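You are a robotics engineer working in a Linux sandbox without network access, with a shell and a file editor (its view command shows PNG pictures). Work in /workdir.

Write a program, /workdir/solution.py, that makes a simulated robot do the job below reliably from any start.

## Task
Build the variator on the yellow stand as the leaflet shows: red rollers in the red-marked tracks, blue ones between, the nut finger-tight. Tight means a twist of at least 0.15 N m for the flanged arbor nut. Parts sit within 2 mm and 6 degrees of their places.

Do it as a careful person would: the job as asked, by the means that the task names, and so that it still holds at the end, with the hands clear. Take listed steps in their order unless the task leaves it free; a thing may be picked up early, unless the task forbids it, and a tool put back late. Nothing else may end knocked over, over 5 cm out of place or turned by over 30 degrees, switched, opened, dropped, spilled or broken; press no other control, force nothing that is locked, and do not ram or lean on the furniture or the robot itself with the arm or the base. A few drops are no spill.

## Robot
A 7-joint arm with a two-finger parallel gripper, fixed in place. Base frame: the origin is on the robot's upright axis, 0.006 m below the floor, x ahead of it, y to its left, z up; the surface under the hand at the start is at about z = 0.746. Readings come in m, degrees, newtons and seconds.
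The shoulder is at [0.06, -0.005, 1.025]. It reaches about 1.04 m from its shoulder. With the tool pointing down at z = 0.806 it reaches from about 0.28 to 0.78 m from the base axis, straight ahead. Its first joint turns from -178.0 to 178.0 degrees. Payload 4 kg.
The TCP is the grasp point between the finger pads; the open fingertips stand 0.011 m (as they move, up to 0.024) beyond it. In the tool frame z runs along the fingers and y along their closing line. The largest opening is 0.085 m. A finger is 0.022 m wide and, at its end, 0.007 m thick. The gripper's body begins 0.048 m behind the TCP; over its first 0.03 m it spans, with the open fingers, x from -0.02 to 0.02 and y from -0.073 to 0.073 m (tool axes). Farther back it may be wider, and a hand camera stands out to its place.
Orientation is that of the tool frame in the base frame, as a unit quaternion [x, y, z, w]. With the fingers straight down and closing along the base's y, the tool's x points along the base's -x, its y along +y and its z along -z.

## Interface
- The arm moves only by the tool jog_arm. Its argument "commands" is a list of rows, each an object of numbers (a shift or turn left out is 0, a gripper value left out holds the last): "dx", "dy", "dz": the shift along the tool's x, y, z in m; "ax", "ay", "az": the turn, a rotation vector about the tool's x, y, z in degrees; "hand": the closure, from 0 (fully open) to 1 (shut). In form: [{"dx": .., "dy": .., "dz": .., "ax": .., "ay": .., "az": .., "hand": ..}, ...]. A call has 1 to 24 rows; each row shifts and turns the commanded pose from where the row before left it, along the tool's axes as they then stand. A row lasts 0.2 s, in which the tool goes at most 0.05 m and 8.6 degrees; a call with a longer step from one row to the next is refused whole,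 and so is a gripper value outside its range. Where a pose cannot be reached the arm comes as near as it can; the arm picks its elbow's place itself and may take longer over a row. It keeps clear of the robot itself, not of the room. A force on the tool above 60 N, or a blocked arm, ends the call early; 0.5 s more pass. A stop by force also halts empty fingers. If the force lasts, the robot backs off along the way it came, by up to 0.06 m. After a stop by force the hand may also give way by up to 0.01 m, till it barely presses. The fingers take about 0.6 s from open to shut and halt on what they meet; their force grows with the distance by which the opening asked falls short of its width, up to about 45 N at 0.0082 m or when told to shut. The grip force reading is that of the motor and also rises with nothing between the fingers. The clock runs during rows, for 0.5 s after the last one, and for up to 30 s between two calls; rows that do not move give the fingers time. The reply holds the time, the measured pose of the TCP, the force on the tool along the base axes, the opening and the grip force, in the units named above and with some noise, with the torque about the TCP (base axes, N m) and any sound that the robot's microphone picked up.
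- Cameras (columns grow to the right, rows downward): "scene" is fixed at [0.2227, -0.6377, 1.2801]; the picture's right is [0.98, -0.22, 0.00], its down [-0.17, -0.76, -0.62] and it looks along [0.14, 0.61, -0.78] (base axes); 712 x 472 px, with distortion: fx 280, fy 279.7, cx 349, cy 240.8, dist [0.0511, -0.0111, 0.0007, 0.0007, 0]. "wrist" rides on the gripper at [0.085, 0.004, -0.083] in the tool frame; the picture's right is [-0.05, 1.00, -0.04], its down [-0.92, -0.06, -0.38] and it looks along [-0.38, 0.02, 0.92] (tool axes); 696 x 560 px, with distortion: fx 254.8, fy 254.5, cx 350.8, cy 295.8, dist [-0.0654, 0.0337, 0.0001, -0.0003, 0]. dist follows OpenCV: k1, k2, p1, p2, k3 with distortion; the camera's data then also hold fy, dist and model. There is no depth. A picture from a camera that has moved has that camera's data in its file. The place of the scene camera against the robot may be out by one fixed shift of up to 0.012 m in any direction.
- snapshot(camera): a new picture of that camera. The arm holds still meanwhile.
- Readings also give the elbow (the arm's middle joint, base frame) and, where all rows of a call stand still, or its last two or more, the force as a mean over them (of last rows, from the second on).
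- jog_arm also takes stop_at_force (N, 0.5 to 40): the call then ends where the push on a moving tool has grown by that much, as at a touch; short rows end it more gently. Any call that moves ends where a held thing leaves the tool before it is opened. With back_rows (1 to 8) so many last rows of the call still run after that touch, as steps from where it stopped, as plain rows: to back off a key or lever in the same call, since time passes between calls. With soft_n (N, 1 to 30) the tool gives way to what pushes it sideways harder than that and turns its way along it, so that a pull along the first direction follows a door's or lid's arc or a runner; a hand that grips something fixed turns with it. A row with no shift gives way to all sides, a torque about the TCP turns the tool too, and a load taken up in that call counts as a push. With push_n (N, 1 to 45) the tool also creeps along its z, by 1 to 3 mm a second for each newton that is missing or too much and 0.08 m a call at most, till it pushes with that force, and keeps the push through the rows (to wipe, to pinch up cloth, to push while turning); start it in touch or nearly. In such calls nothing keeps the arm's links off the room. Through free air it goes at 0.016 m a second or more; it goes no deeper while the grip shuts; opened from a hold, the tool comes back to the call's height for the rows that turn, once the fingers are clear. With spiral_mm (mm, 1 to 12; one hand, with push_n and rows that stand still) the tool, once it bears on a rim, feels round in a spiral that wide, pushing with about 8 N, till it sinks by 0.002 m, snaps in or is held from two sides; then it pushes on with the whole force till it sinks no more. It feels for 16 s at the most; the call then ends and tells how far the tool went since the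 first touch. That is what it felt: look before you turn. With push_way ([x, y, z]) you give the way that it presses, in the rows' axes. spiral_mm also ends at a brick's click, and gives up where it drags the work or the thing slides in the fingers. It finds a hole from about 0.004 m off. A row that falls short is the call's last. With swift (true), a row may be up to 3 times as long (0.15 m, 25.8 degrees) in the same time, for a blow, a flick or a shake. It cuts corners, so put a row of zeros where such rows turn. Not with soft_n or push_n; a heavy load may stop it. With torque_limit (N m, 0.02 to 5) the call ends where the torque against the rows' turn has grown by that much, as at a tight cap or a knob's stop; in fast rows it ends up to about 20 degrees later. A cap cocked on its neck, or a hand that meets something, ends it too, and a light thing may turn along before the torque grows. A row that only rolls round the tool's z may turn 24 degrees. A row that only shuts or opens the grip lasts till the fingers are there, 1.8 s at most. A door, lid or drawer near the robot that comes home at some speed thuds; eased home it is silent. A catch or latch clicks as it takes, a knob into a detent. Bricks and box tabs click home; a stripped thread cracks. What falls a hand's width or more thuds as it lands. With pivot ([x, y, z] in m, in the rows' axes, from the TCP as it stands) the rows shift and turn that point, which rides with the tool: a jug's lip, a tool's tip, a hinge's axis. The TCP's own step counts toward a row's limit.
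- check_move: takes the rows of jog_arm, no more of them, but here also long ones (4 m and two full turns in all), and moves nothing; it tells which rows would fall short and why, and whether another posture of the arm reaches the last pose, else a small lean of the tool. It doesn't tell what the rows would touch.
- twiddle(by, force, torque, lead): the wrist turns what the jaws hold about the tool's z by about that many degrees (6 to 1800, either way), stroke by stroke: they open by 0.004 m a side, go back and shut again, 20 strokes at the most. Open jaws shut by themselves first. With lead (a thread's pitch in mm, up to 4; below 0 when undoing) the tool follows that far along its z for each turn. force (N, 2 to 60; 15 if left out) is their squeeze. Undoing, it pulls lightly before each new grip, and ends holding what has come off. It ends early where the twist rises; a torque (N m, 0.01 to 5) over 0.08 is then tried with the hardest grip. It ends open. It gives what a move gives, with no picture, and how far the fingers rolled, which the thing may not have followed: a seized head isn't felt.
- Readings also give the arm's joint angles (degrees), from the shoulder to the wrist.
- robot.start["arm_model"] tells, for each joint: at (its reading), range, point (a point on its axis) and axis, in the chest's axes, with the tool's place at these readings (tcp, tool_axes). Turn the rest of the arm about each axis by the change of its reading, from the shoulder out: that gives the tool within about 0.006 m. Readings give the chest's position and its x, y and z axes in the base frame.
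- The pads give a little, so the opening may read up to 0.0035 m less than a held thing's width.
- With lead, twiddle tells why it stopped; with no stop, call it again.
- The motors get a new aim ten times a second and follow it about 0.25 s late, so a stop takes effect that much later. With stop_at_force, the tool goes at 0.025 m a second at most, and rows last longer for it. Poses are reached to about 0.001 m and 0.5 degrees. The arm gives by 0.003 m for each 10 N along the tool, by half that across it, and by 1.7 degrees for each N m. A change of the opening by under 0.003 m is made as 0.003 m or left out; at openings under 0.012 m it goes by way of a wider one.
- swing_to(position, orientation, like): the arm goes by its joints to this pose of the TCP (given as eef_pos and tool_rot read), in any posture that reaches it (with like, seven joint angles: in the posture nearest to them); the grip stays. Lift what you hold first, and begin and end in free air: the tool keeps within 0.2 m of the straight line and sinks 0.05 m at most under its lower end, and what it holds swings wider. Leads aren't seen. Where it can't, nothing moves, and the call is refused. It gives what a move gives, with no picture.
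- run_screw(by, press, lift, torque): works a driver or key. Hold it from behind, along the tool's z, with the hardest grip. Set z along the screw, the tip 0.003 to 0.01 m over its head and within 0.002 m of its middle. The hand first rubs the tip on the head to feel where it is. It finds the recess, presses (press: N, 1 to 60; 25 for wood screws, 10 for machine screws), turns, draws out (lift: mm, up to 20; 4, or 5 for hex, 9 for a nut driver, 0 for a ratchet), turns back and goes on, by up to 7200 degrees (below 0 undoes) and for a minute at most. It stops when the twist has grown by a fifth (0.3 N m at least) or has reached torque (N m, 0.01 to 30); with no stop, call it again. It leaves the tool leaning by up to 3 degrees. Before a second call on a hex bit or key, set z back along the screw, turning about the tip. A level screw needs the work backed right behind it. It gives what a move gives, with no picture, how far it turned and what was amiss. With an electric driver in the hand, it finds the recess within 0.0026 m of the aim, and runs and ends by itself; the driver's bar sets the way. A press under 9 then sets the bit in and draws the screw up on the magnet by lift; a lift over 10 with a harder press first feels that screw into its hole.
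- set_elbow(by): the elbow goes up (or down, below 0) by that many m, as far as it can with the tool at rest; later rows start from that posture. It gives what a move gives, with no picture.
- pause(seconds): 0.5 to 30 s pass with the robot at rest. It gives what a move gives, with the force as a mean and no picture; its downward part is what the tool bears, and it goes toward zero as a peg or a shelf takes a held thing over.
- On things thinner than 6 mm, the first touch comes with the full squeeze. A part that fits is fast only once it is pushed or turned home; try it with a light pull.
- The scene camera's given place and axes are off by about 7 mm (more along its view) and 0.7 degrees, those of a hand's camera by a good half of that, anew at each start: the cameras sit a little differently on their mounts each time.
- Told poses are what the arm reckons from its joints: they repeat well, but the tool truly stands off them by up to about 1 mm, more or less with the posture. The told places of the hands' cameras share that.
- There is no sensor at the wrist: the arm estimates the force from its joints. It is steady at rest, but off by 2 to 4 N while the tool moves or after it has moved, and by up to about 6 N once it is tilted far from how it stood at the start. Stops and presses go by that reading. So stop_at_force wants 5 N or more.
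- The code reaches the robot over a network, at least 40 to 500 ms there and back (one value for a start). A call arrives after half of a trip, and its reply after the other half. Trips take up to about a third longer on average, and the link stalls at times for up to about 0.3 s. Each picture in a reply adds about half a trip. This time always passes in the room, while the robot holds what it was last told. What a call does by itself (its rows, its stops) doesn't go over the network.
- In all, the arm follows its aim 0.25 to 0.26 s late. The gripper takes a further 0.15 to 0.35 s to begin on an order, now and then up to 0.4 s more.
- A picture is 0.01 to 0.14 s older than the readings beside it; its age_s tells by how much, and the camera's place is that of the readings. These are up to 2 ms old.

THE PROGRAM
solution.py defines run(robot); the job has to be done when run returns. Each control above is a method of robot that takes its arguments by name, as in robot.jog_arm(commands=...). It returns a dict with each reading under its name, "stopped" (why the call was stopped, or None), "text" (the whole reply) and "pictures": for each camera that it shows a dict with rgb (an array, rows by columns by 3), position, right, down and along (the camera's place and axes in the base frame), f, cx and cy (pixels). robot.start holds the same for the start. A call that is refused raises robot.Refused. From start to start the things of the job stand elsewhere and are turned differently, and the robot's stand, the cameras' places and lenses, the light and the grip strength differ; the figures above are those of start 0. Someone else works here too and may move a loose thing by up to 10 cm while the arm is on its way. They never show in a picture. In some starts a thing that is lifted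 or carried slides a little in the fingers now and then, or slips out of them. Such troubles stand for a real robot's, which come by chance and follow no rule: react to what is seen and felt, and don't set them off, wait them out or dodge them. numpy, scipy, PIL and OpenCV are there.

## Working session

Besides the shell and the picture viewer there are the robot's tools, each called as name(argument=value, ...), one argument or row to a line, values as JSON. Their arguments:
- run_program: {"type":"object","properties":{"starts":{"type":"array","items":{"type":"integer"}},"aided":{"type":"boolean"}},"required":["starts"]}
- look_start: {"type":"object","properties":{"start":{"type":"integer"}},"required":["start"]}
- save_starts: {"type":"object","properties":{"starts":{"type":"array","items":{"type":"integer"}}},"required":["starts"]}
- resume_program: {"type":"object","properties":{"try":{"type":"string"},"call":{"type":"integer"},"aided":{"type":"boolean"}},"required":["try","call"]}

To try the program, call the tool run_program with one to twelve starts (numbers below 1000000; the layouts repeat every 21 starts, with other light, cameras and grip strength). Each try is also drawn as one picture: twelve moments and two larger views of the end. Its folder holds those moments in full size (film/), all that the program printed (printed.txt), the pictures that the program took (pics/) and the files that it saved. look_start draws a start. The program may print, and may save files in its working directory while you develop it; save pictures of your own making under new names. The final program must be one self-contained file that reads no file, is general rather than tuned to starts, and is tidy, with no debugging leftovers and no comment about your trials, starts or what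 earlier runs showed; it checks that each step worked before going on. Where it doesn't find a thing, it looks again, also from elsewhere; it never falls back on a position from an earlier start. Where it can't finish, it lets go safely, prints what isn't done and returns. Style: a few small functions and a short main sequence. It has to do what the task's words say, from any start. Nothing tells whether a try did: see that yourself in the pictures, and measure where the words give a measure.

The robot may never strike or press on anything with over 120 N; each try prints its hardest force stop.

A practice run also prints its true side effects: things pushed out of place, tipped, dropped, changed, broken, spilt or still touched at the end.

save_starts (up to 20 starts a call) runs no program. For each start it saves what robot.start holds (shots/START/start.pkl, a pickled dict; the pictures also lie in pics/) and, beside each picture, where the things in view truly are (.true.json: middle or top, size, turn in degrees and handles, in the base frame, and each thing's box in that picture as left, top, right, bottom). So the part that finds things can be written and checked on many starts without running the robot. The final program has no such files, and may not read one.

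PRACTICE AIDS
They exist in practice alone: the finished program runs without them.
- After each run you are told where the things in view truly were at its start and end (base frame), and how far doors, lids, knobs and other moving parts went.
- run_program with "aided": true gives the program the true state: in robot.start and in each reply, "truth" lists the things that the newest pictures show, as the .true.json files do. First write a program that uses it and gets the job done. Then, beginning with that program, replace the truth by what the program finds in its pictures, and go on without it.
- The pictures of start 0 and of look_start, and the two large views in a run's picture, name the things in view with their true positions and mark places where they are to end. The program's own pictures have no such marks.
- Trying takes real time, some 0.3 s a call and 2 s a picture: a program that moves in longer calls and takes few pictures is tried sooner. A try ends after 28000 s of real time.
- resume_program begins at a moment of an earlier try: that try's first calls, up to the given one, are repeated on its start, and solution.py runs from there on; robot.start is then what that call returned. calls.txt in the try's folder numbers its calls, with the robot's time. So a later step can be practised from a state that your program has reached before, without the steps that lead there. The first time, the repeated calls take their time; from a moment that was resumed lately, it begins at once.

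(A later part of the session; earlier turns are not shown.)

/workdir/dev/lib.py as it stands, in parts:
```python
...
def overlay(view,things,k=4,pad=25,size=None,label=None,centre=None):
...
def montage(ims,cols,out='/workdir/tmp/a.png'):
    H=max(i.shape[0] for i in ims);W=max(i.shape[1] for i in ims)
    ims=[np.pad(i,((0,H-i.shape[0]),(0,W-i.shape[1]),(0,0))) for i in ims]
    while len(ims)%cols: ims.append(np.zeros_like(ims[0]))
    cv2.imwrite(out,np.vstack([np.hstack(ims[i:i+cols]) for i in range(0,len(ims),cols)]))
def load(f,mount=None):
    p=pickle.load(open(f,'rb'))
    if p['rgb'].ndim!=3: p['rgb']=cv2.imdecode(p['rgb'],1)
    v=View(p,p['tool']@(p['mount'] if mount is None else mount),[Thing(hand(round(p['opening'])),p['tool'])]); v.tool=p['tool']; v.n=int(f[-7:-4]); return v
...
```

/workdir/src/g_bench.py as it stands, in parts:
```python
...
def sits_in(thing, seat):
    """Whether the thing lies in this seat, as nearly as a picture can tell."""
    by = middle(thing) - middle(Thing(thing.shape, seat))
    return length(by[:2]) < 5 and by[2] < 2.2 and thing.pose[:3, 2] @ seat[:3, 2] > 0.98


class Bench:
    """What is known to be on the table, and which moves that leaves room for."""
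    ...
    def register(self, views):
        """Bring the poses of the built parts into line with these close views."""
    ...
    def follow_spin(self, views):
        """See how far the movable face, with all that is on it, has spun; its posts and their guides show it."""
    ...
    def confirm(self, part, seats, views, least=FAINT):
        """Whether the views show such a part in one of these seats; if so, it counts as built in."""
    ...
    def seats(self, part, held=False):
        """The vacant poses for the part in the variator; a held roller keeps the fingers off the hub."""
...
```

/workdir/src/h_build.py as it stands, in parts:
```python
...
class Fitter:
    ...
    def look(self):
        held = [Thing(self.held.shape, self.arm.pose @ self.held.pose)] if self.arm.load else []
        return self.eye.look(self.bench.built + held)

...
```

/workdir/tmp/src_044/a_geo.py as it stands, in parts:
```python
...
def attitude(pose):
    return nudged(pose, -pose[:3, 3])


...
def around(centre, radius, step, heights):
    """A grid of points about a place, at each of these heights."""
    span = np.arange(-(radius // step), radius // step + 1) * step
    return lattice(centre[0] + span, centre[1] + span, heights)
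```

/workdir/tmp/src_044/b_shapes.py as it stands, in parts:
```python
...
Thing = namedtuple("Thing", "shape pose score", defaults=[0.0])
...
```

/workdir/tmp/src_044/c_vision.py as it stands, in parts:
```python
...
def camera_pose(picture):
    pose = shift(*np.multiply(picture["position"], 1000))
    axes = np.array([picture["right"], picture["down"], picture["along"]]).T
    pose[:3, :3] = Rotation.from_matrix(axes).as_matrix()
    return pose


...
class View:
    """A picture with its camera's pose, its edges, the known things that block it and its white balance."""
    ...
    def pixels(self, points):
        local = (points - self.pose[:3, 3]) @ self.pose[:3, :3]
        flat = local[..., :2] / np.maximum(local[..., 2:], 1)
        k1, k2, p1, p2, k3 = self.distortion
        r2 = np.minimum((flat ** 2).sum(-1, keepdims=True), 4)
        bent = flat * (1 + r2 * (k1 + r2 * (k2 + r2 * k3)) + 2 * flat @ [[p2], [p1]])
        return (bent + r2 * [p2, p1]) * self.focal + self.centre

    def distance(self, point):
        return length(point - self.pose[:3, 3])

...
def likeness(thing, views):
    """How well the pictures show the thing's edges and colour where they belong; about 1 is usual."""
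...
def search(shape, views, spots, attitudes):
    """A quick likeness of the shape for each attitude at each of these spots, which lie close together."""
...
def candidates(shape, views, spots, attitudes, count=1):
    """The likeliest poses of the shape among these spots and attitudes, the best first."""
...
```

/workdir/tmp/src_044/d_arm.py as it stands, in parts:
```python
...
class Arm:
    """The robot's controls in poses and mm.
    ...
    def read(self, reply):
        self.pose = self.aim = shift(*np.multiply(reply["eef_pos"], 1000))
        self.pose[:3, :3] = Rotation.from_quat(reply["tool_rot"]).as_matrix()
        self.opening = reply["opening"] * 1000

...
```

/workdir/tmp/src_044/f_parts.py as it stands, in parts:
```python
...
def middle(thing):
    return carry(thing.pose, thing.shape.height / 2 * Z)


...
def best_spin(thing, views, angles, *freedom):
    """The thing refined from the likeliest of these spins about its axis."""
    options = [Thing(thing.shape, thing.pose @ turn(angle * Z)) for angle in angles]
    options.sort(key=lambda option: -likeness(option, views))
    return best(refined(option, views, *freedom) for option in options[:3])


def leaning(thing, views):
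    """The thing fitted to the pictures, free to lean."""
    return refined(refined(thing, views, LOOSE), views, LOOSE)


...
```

```bash
cd /workdir && head -4 runs/046_start145/printed.txt; python3 - <<'E'
import cv2,glob,numpy as np
F=sorted(glob.glob('runs/046_start145/pics/*wrist.png')); print(F)
cv2.imwrite('tmp/a.png',np.hstack([cv2.resize(cv2.imread(f)[290:450,270:430],None,fx=2.4,fy=2.4,interpolation=cv2.INTER_CUBIC) for f in F[-4:]]))
E
for r in 040_start123 033_start98 038_start118 043_start134 043_start135; do echo == $r; sed -n '/RUN_DOWN/,$p' runs/$r/log.txt | grep -E "twiddle|stop_at" | sed -E "s/\{'by[^}]*\}//" | cut -c1-165; grep -A3 "grasp nut" runs/$r/log.txt | tail -1 | grep -oE " w [0-9. ]+"; done
```

```text
start [0.4081, -0.3938, 0.8823] F [-0.7, 0.3, 0.9] M [0.03, 0.13, -0.11] w 0.0297 0.0 q7 -63.5 320.0 4 it turns too hard, or the strokes slip, at about 0.37 N m []
open [0.4081, -0.3938, 0.8823] F [-0.7, 0.4, 0.8] M [0.01, 0.13, -0.11] w 0.0297 0.1 q7 -63.5 None None None []
twiddle [0.4077, -0.393, 0.8834] F [-0.5, 1.3, -0.8] M [-0.23, -0.07, -0.11] w 0.0331 0.0 q7 -167.4 260.0 4 it turns too hard, or the strokes slip, at about 0.35 N m []
open [0.4077, -0.393, 0.8834] F [-0.5, 1.4, -0.8] M [-0.24, -0.07, -0.11] w 0.0299 0.0 q7 -167.4 None None None []
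['runs/046_start145/pics/585_wrist.png', 'runs/046_start145/pics/588_wrist.png', 'runs/046_start145/pics/592_wrist.png', 'runs/046_start145/pics/596_wrist.png']
== 040_start123
[507]     jog_arm 16 {'stop_at_force': 7} [ 568.5 -429.6  881.7] F [1.4, 0.7, -0.7] M [-0.03, 0.13, 0.07] w 29.3 0.0 q347 [0.9, 42.4, 29.2] t 799.9 
[508]     twiddle 0  [ 568.6 -430.1  877.3] F [1.0, 0.0, 0.8] M [-0.04, 0.03, 0.02] w 28.1 0.1 q347 [35.1, 44.4, -158.1] t 862.0 
[508] TEXT twiddle ['fingers rolled: 920.0', 'strokes: 6']
[510]     jog_arm 1 {'stop_at_force': 7} [ 568.7 -429.9  878.9] F [-0.8, 1.2, -1.9] M [-0.17, -0.2, 0.03] w 28.1 0.0 q347 [35.5, 43.9, -158.5] t 863.7 
[511]     twiddle 0  [ 568.9 -430.3  876.4] F [0.3, -0.6, 0.1] M [0.01, -0.09, 0.05] w 28.1 0.0 q347 [34.5, 43.8, -158.7] t 934.4 
[511] TEXT twiddle ['fingers rolled: 900.0', 'strokes: 6']
[513]     jog_arm 1 {'stop_at_force': 7} [ 568.3 -430.3  876.9] F [-0.1, 0.0, 0.4] M [-0.03, -0.11, -0.05] w 28.1 0.1 q347 [34.8, 44.6, -158.6] t 936.0 
[514]     twiddle 0  [ 569.2 -429.7  873.2] F [0.6, 0.9, 0.5] M [-0.1, 0.08, 0.05] w 28.4 0.0 q347 [35.7, 44.8, -158.5] t 1008.8 
[514] TEXT twiddle ['fingers rolled: 900.0', 'strokes: 6']
[516]     jog_arm 1 {'stop_at_force': 7} [ 569.1 -430.2  877.5] F [0.0, 2.0, -0.5] M [-0.26, 0.0, -0.1] w 28.4 0.1 q347 [35.7, 44.3, -158.6] t 1010.5 
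[517]     twiddle 0  [ 568.9 -429.8  877.7] F [0.1, -0.3, 0.0] M [0.01, -0.18, 0.09] w 30.7 0.0 q347 [35.1, 43.9, -158.5] t 1069.5 STOP
[517] TEXT twiddle ['fingers rolled: 499.0', 'strokes: 5', 'stopped: it turns too hard, or the strokes slip, at about 0.37 N m']
[519]     jog_arm 1 {'stop_at_force': 7} [ 568.6 -430.2  876.3] F [-1.2, 1.7, 0.6] M [-0.32, -0.31, 0.13] w 27.5 0.1 q347 [35.0, 44.3, -158.3] t 1071.8 
[520]     twiddle 0  [ 569.  -430.6  876.1] F [0.4, 0.6, 0.9] M [-0.12, 0.04, 0.06] w 30.7 0.0 q347 [12.1, 41.9, -37.4] t 1110.9 STOP
[520] TEXT twiddle ['fingers rolled: 232.0', 'strokes: 4', 'stopped: the twist at the wrist rose to the torque asked for']
 w 17.7 21.4 
== 033_start98
 w 17.9 25.3 
== 038_start118
[723]     jog_arm 16 {'stop_at_force': 7} [ 454.8 -492.3  877.6] F [-1.0, -0.5, 1.5] M [0.2, -0.09, 0.17] w 28.9 0.1 q347 [0.0, 55.8, 19.4] t 1290.0 
[724]     twiddle 0  [ 455.7 -492.8  874.7] F [-1.3, -0.6, -0.4] M [0.19, -0.21, 0.13] w 28.1 0.0 q347 [44.3, 58.2, -160.5] t 1352.3 
[724] TEXT twiddle ['fingers rolled: 920.0', 'strokes: 6']
[726]     jog_arm 1 {'stop_at_force': 7} [ 455.6 -491.6  875.5] F [-0.6, -0.7, 0.2] M [0.21, -0.15, 0.05] w 28.1 0.0 q347 [44.4, 56.9, -161.2] t 1353.9 
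[727]     twiddle 0  [ 455.4 -492.9  872.4] F [-1.1, -0.9, 1.1] M [0.27, -0.1, 0.04] w 28.1 0.0 q347 [44.7, 58.0, -160.5] t 1424.2 
[727] TEXT twiddle ['fingers rolled: 900.0', 'strokes: 6']
[729]     jog_arm 1 {'stop_at_force': 7} [ 455.1 -492.2  872.4] F [-0.6, -0.9, 0.9] M [0.29, -0.1, 0.13] w 28.1 0.1 q347 [44.8, 57.2, -161.0] t 1425.8 
[730]     twiddle 0  [ 454.8 -491.8  870.3] F [-1.7, -0.3, 0.8] M [0.26, -0.2, 0.02] w 27.3 0.0 q347 [44.6, 57.0, -161.1] t 1485.3 
[730] TEXT twiddle ['fingers rolled: 720.0', 'strokes: 5']
[732]     jog_arm 1 {'stop_at_force': 7} [ 455.5 -491.7  872.4] F [-2.1, -0.3, -0.1] M [0.25, -0.21, 0.01] w 27.3 0.1 q347 [44.7, 57.6, -161.0] t 1486.9 
[733]     twiddle 0  [ 455.1 -491.9  872.1] F [-0.3, -0.6, -0.8] M [0.43, -0.05, 0.16] w 30.4 0.1 q347 [16.8, 57.5, -37.1] t 1524.8 STOP
[733] TEXT twiddle ['fingers rolled: 225.0', 'strokes: 4', 'stopped: the twist at the wrist rose to the torque asked for']
 w 17.7 26.1 
== 043_start134
[588]     jog_arm 14 {'stop_at_force': 7} [ 335.1 -496.9  883.6] F [0.4, -0.6, 0.8] M [0.04, -0.03, 0.05] w 30.0 0.0 q347 [-0.5, 73.5, -11.2] t 1065.7 
[589]     twiddle 0  [ 335.7 -497.   881. ] F [-0.4, -2.1, -0.3] M [0.34, -0.13, -0.08] w 29.1 0.1 q347 [53.7, 75.9, -162.6] t 1127.3 
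[589] TEXT twiddle ['fingers rolled: 900.0', 'strokes: 6']
[591]     jog_arm 1 {'stop_at_force': 7} [ 335.7 -496.8  881.4] F [-0.9, -1.0, -1.4] M [0.13, -0.11, 0.02] w 29.1 0.1 q347 [53.4, 75.1, -162.7] t 1129.4 
[592]     twiddle 0  [ 335.4 -497.2  879.5] F [0.1, -1.4, -1.0] M [0.17, -0.01, 0.0] w 29.1 0.1 q347 [55.0, 76.2, -161.2] t 1200.1 
[592] TEXT twiddle ['fingers rolled: 900.0', 'strokes: 6']
[594]     jog_arm 1 {'stop_at_force': 7} [ 335.  -496.6  878.2] F [-0.5, -2.3, -1.2] M [0.24, -0.12, -0.02] w 29.1 0.1 q347 [55.2, 75.2, -162.0] t 1202.2 
[595]     twiddle 0  [ 336.2 -498.   875.4] F [-1.1, -2.3, -0.7] M [0.44, -0.25, -0.05] w 29.1 0.1 q347 [53.7, 75.3, -162.4] t 1275.0 
[595] TEXT twiddle ['fingers rolled: 900.0', 'strokes: 6']
[597]     jog_arm 1 {'stop_at_force': 7} [ 335.3 -496.7  878.9] F [-0.3, -2.0, -0.5] M [0.41, -0.04, -0.07] w 29.1 0.1 q347 [53.9, 75.4, -162.4] t 1277.1 
[598]     twiddle 0  [ 335.3 -497.1  879.4] F [-0.6, -2.4, -0.4] M [0.45, -0.05, -0.05] w 29.1 0.0 q347 [18.5, 74.0, -25.5] t 1329.4 STOP
[598] TEXT twiddle ['fingers rolled: 193.0', 'strokes: 7', 'stopped: the twist at the wrist rose to the torque asked for']
 w 18.8 20.7 
== 043_start135
[506]     jog_arm 14 {'stop_at_force': 7} [ 565.2 -385.8  884.3] F [-1.5, 0.4, 3.3] M [-0.16, -0.32, -0.11] w 30.0 0.0 q347 [1.5, 53.4, -17.9] t 832.2 
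[507]     twiddle 0  [ 566.3 -385.   881. ] F [-0.5, -0.2, 3.0] M [0.13, -0.5, 0.04] w 28.9 0.1 q347 [41.0, 56.2, -160.8] t 893.2 
[507] TEXT twiddle ['fingers rolled: 880.0', 'strokes: 6']
[509]     jog_arm 1 {'stop_at_force': 7} [ 564.9 -385.6  880.7] F [-1.9, 0.6, 2.5] M [-0.14, -0.5, -0.07] w 28.9 0.1 q347 [40.5, 54.7, -160.8] t 895.0 
[510]     twiddle 0  [ 566.  -385.6  878.1] F [0.2, 1.9, 1.3] M [-0.49, -0.09, -0.07] w 28.9 0.1 q347 [41.1, 55.1, -160.4] t 965.2 
[510] TEXT twiddle ['fingers rolled: 900.0', 'strokes: 6']
[512]     jog_arm 1 {'stop_at_force': 7} [ 565.5 -383.9  878.1] F [-1.5, 1.0, 1.3] M [-0.22, -0.4, -0.08] w 28.9 0.1 q347 [41.4, 55.6, -160.6] t 967.1 
[513]     twiddle 0  [ 566.5 -385.6  877.1] F [-1.5, 0.1, 2.2] M [-0.29, -0.46, -0.04] w 29.2 0.0 q347 [-4.5, 52.7, 43.3] t 1039.2 STOP
[513] TEXT twiddle ['fingers rolled: 578.0', 'strokes: 7', 'stopped: the twist at the wrist rose to the torque asked for']
 w 18.9 29.0 
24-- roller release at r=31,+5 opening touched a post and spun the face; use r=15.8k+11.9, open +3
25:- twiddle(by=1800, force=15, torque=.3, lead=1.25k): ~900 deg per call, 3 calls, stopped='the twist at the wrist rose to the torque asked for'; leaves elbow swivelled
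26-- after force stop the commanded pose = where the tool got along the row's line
27-
28-## WARNING: programs run in THIS sandbox (4 GB, 2 CPUs). 10 starts at once thrashed and cost 8 hours. Max 6 per call; dev build has a watchdog.
```

View /workdir/tmp/a.png

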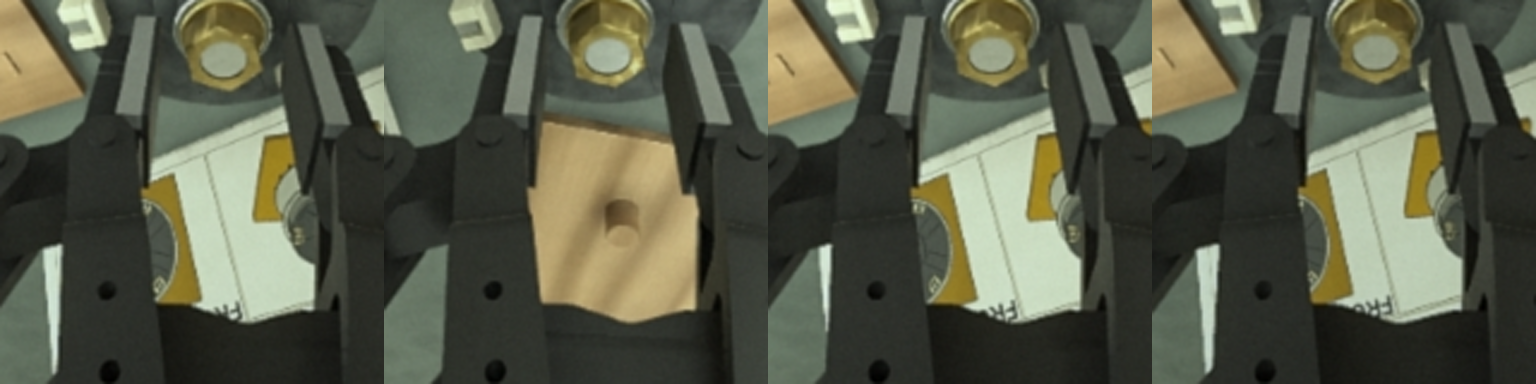

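```bash
cd /workdir && cat > dev/replay.py <<'E'
# rebuilds the calibration of a final-build try from its saved pictures
exec(open('/workdir/dev/lib.py').read())
import json,os
def pictures(d):
    F=sorted(glob.glob(d+'/pics/*wrist.json'),key=lambda f:int(os.path.basename(f).split('_')[0]))
    N=[int(l.split()[0]) for l in open(d+'/calls.txt') if 'snapshot' in l]; N=[0,N[0]]+N[2:]
    assert len(N)==len(F),(len(N),len(F))
    return dict(zip(N,F))
def pic(f):
    p=json.load(open(f)); p['rgb']=cv2.imread(f[:-4]+'png')[:,:,::-1]; return p
E
cat > tmp/t1.py <<'E'
exec(open('/workdir/dev/replay.py').read())
P=pictures('runs/045_start163'); c=np.array([535,-405,815.]); ims=[]
for n in [n for n in P if 178<n<212]:
    p=pic(P[n]); v=View(p,camera_pose(p)); px=v.pixels(c); k=380/(2*62*v.focal[0]/v.distance(c)); M=np.array([[k,0,190-px[0]*k],[0,k,190-px[1]*k]])
    im=cv2.warpAffine(v.rgb,M,(380,380),flags=cv2.INTER_CUBIC)[:,:,::-1].copy(); cv2.putText(im,str(n),(3,14),0,.5,(0,0,255),1); ims.append(im)
montage(ims,4)
E
python3 tmp/t1.py; python3 - <<'E'
import glob,re,numpy as np,collections
R=collections.defaultdict(lambda:([],[]))
for f in sorted(glob.glob('runs/0[2-4][0-9]_start*/log.txt')):
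    if f<'runs/028': continue
    for l in open(f):
        if 'ATTEMPT' in l: part=l.split('ATTEMPT')[1].strip()
        m=re.search(r' confirm \[[^\]]+\] ((?:-?\d\.\d\d ?)+)',l)
        if m: s=list(map(float,m[1].split())); R[part][0].append(s[-1]); R[part][1].extend(s[:-1])
for k,(a,b) in R.items(): print(k,len(a),np.sort(a)[:6],np.median(a),'empty',np.sort(b)[-6:])
E
```

```text
finned face 44 [0.77 0.77 0.77 0.77 0.77 0.78] 0.82 empty []
boss 42 [0.46 0.55 0.78 0.79 0.8  0.83] 0.94 empty []
movable face 42 [0.89 0.92 0.93 0.94 0.94 0.95] 1.0 empty []
red roller 126 [0.46 0.47 0.47 0.48 0.48 0.49] 0.7 empty [0.28 0.28 0.28 0.28 0.3  0.31]
blue roller 125 [0.45 0.45 0.45 0.47 0.47 0.48] 0.66 empty [0.2  0.2  0.25 0.25 0.28 0.28]
ramp plate 42 [0.65 0.68 0.73 0.73 0.76 0.76] 0.89 empty []
slide guide 123 [0.78 0.8  0.83 0.84 0.86 0.86] 1.01 empty [0.19 0.19 0.2  0.2  0.24 0.24]
collar 41 [0.55 0.56 0.57 0.6  0.61 0.62] 0.71 empty []
washer 40 [0.62 0.66 0.68 0.7  0.71 0.72] 0.785 empty []
nut 77 [0.96 0.97 0.97 0.98 0.99 0.99] 1.1 empty []
shim 41 [0.65 0.67 0.69 0.73 0.73 0.74] 0.81 empty []
```

View /workdir/tmp/a.png

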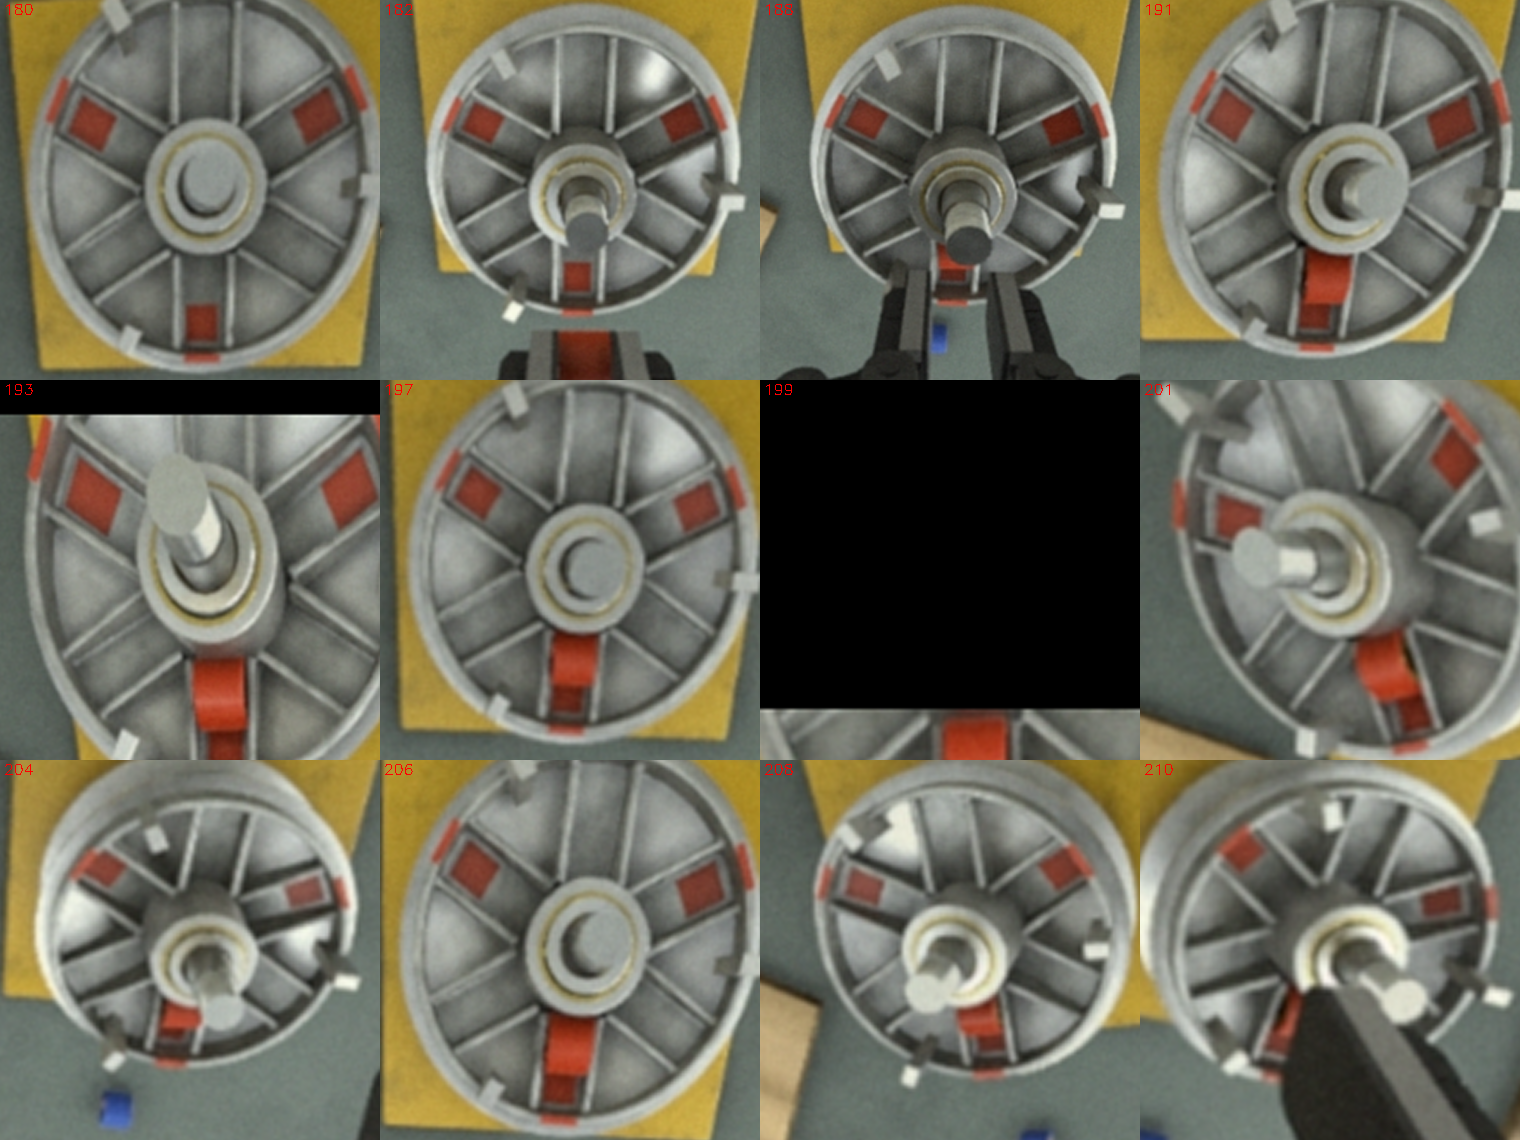

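save_starts(
  starts=[163],
)

```text
shots/163: start.pkl, pics/000_scene.true.json, pics/000_wrist.true.json
```

```bash
cd /workdir && cat >> dev/replay.py <<'E'
def replay(d,start):
    P=pictures(d); S=pickle.load(open(f'/workdir/shots/{start}/start.pkl','rb'))
    class R: start=S
    arm=Arm(R); arm.travel=lambda g:None; it=iter(list(P)[1:])
    class E(Eye):
        def picture(s,camera='wrist'): return pic(P[getattr(s,'n',None) or next(it)]) if camera=='wrist' else S['pictures']['scene']
    eye=E(arm); keep=Bench.look_for; Bench.look_for=lambda *a:[]; b=Bench(eye); Bench.look_for=keep
    b.sh={p.kind.name:p for p in b.parts}
    def view(n,opening): eye.n=n; arm.opening=opening; return eye.look(b.built)
    b.view=view
    return b
E
cat > tmp/t1.py <<'E'
exec(open('/workdir/dev/replay.py').read())
b=replay('runs/045_start163',163)
for p in b.parts[:3]: b.built.append(Thing(p,b.seats(p)[0]))
p=b.parts[3]; print(b.confirm(p,b.seats(p),[b.view(n,37) for n in (160,163,165)]),b.built[-1].score,b.red_track)
V=[b.view(n,13) for n in (180,182)]; b.register(V); b.follow_spin(V)
V=[b.view(n,17) for n in (188,191,193)]; part=b.parts[4]; ims=[]
for seat in b.seats(part):
    home = best_spin(Thing(part, seat), V, [0], (2, 2, 0.3, 0.1, 0.1, 3))
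    spots = around(seat[:3, 3], 4, 1, seat[2, 3] + np.arange(12))
    free = leaning(*candidates(part, V, spots, [attitude(home.pose)]), V)
    print(round(home.score,2),round(free.score,2),sits_in(free,seat),middle(free)-middle(Thing(part,seat)),[round(likeness(home,[v]),2) for v in V])
    if len(ims)<12 and max(home.score,free.score)>.3: ims+=[overlay(v,[t],size=300) for t in (home,free) for v in V]
montage(ims,6)
E
python3 tmp/t1.py
```

```text
True 0.9415781593459805 30
0.12 0.17 False [-0.09  0.19  3.76] [np.float64(0.12), np.float64(0.23), np.float64(-0.02)]
0.13 0.22 False [-1.58  1.1  -2.45] [np.float64(0.16), np.float64(0.03), np.float64(-0.0)]
0.24 0.35 True [-0.82 -0.53  1.21] [np.float64(0.12), np.float64(0.41), np.float64(0.07)]
0.24 0.33 True [-0.86 -0.55  1.19] [np.float64(0.12), np.float64(0.41), np.float64(0.06)]
0.29 0.63 True [ 0.31 -0.34 -4.91] [np.float64(-0.33), np.float64(0.26), np.float64(0.69)]
0.29 0.66 True [ 0.4  -0.07 -5.  ] [np.float64(-0.28), np.float64(0.26), np.float64(0.69)]
```

View /workdir/tmp/a.png

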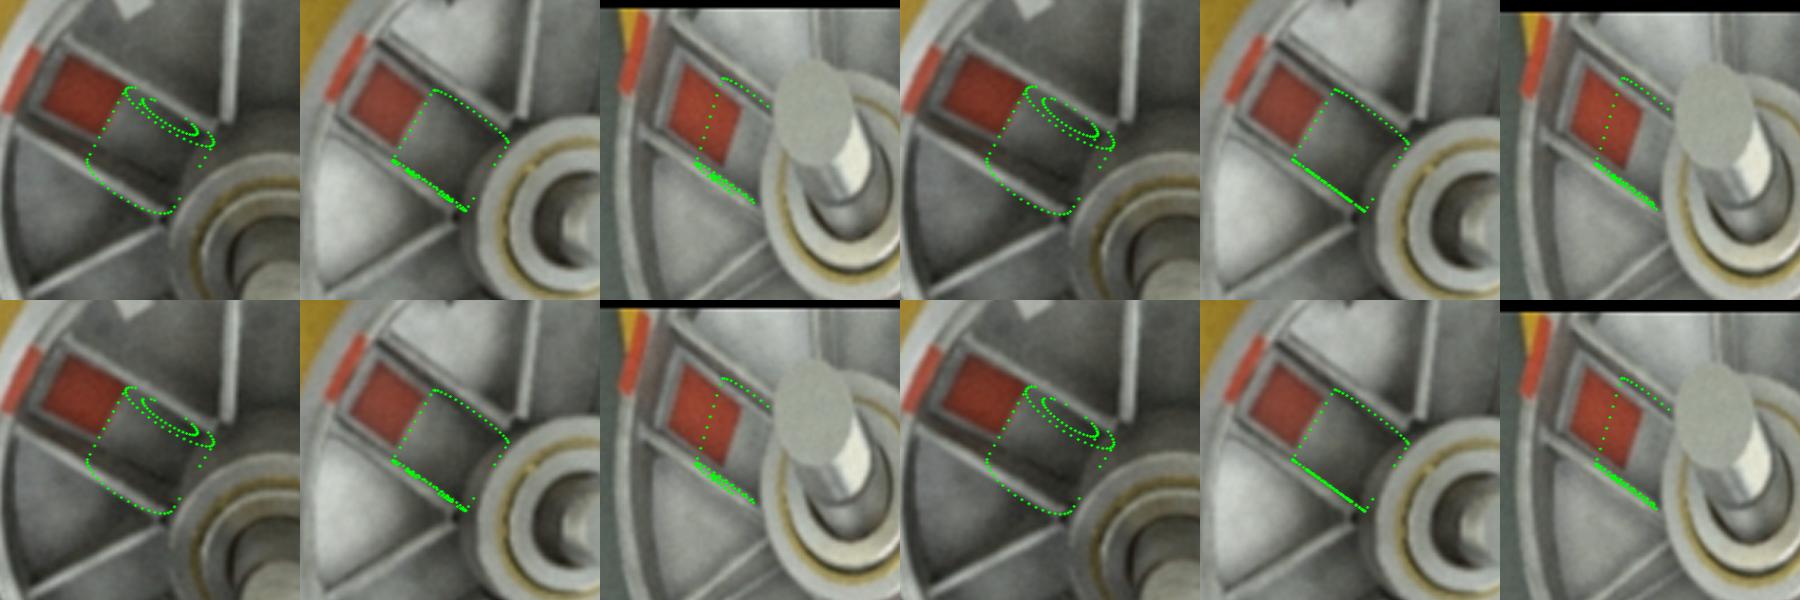

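```bash
cd /workdir; cmp solution.py tmp/final_044.py && echo same; wc -l solution.py; ls src; ls | head -50
```

```text
same
1406 solution.py
a_geo.py
b_shapes.py
c_vision.py
d_arm.py
e_eye.py
f_parts.py
g_bench.py
h_build.py
dev
pics
runs
shots
solution.py
src
start0
tmp
```

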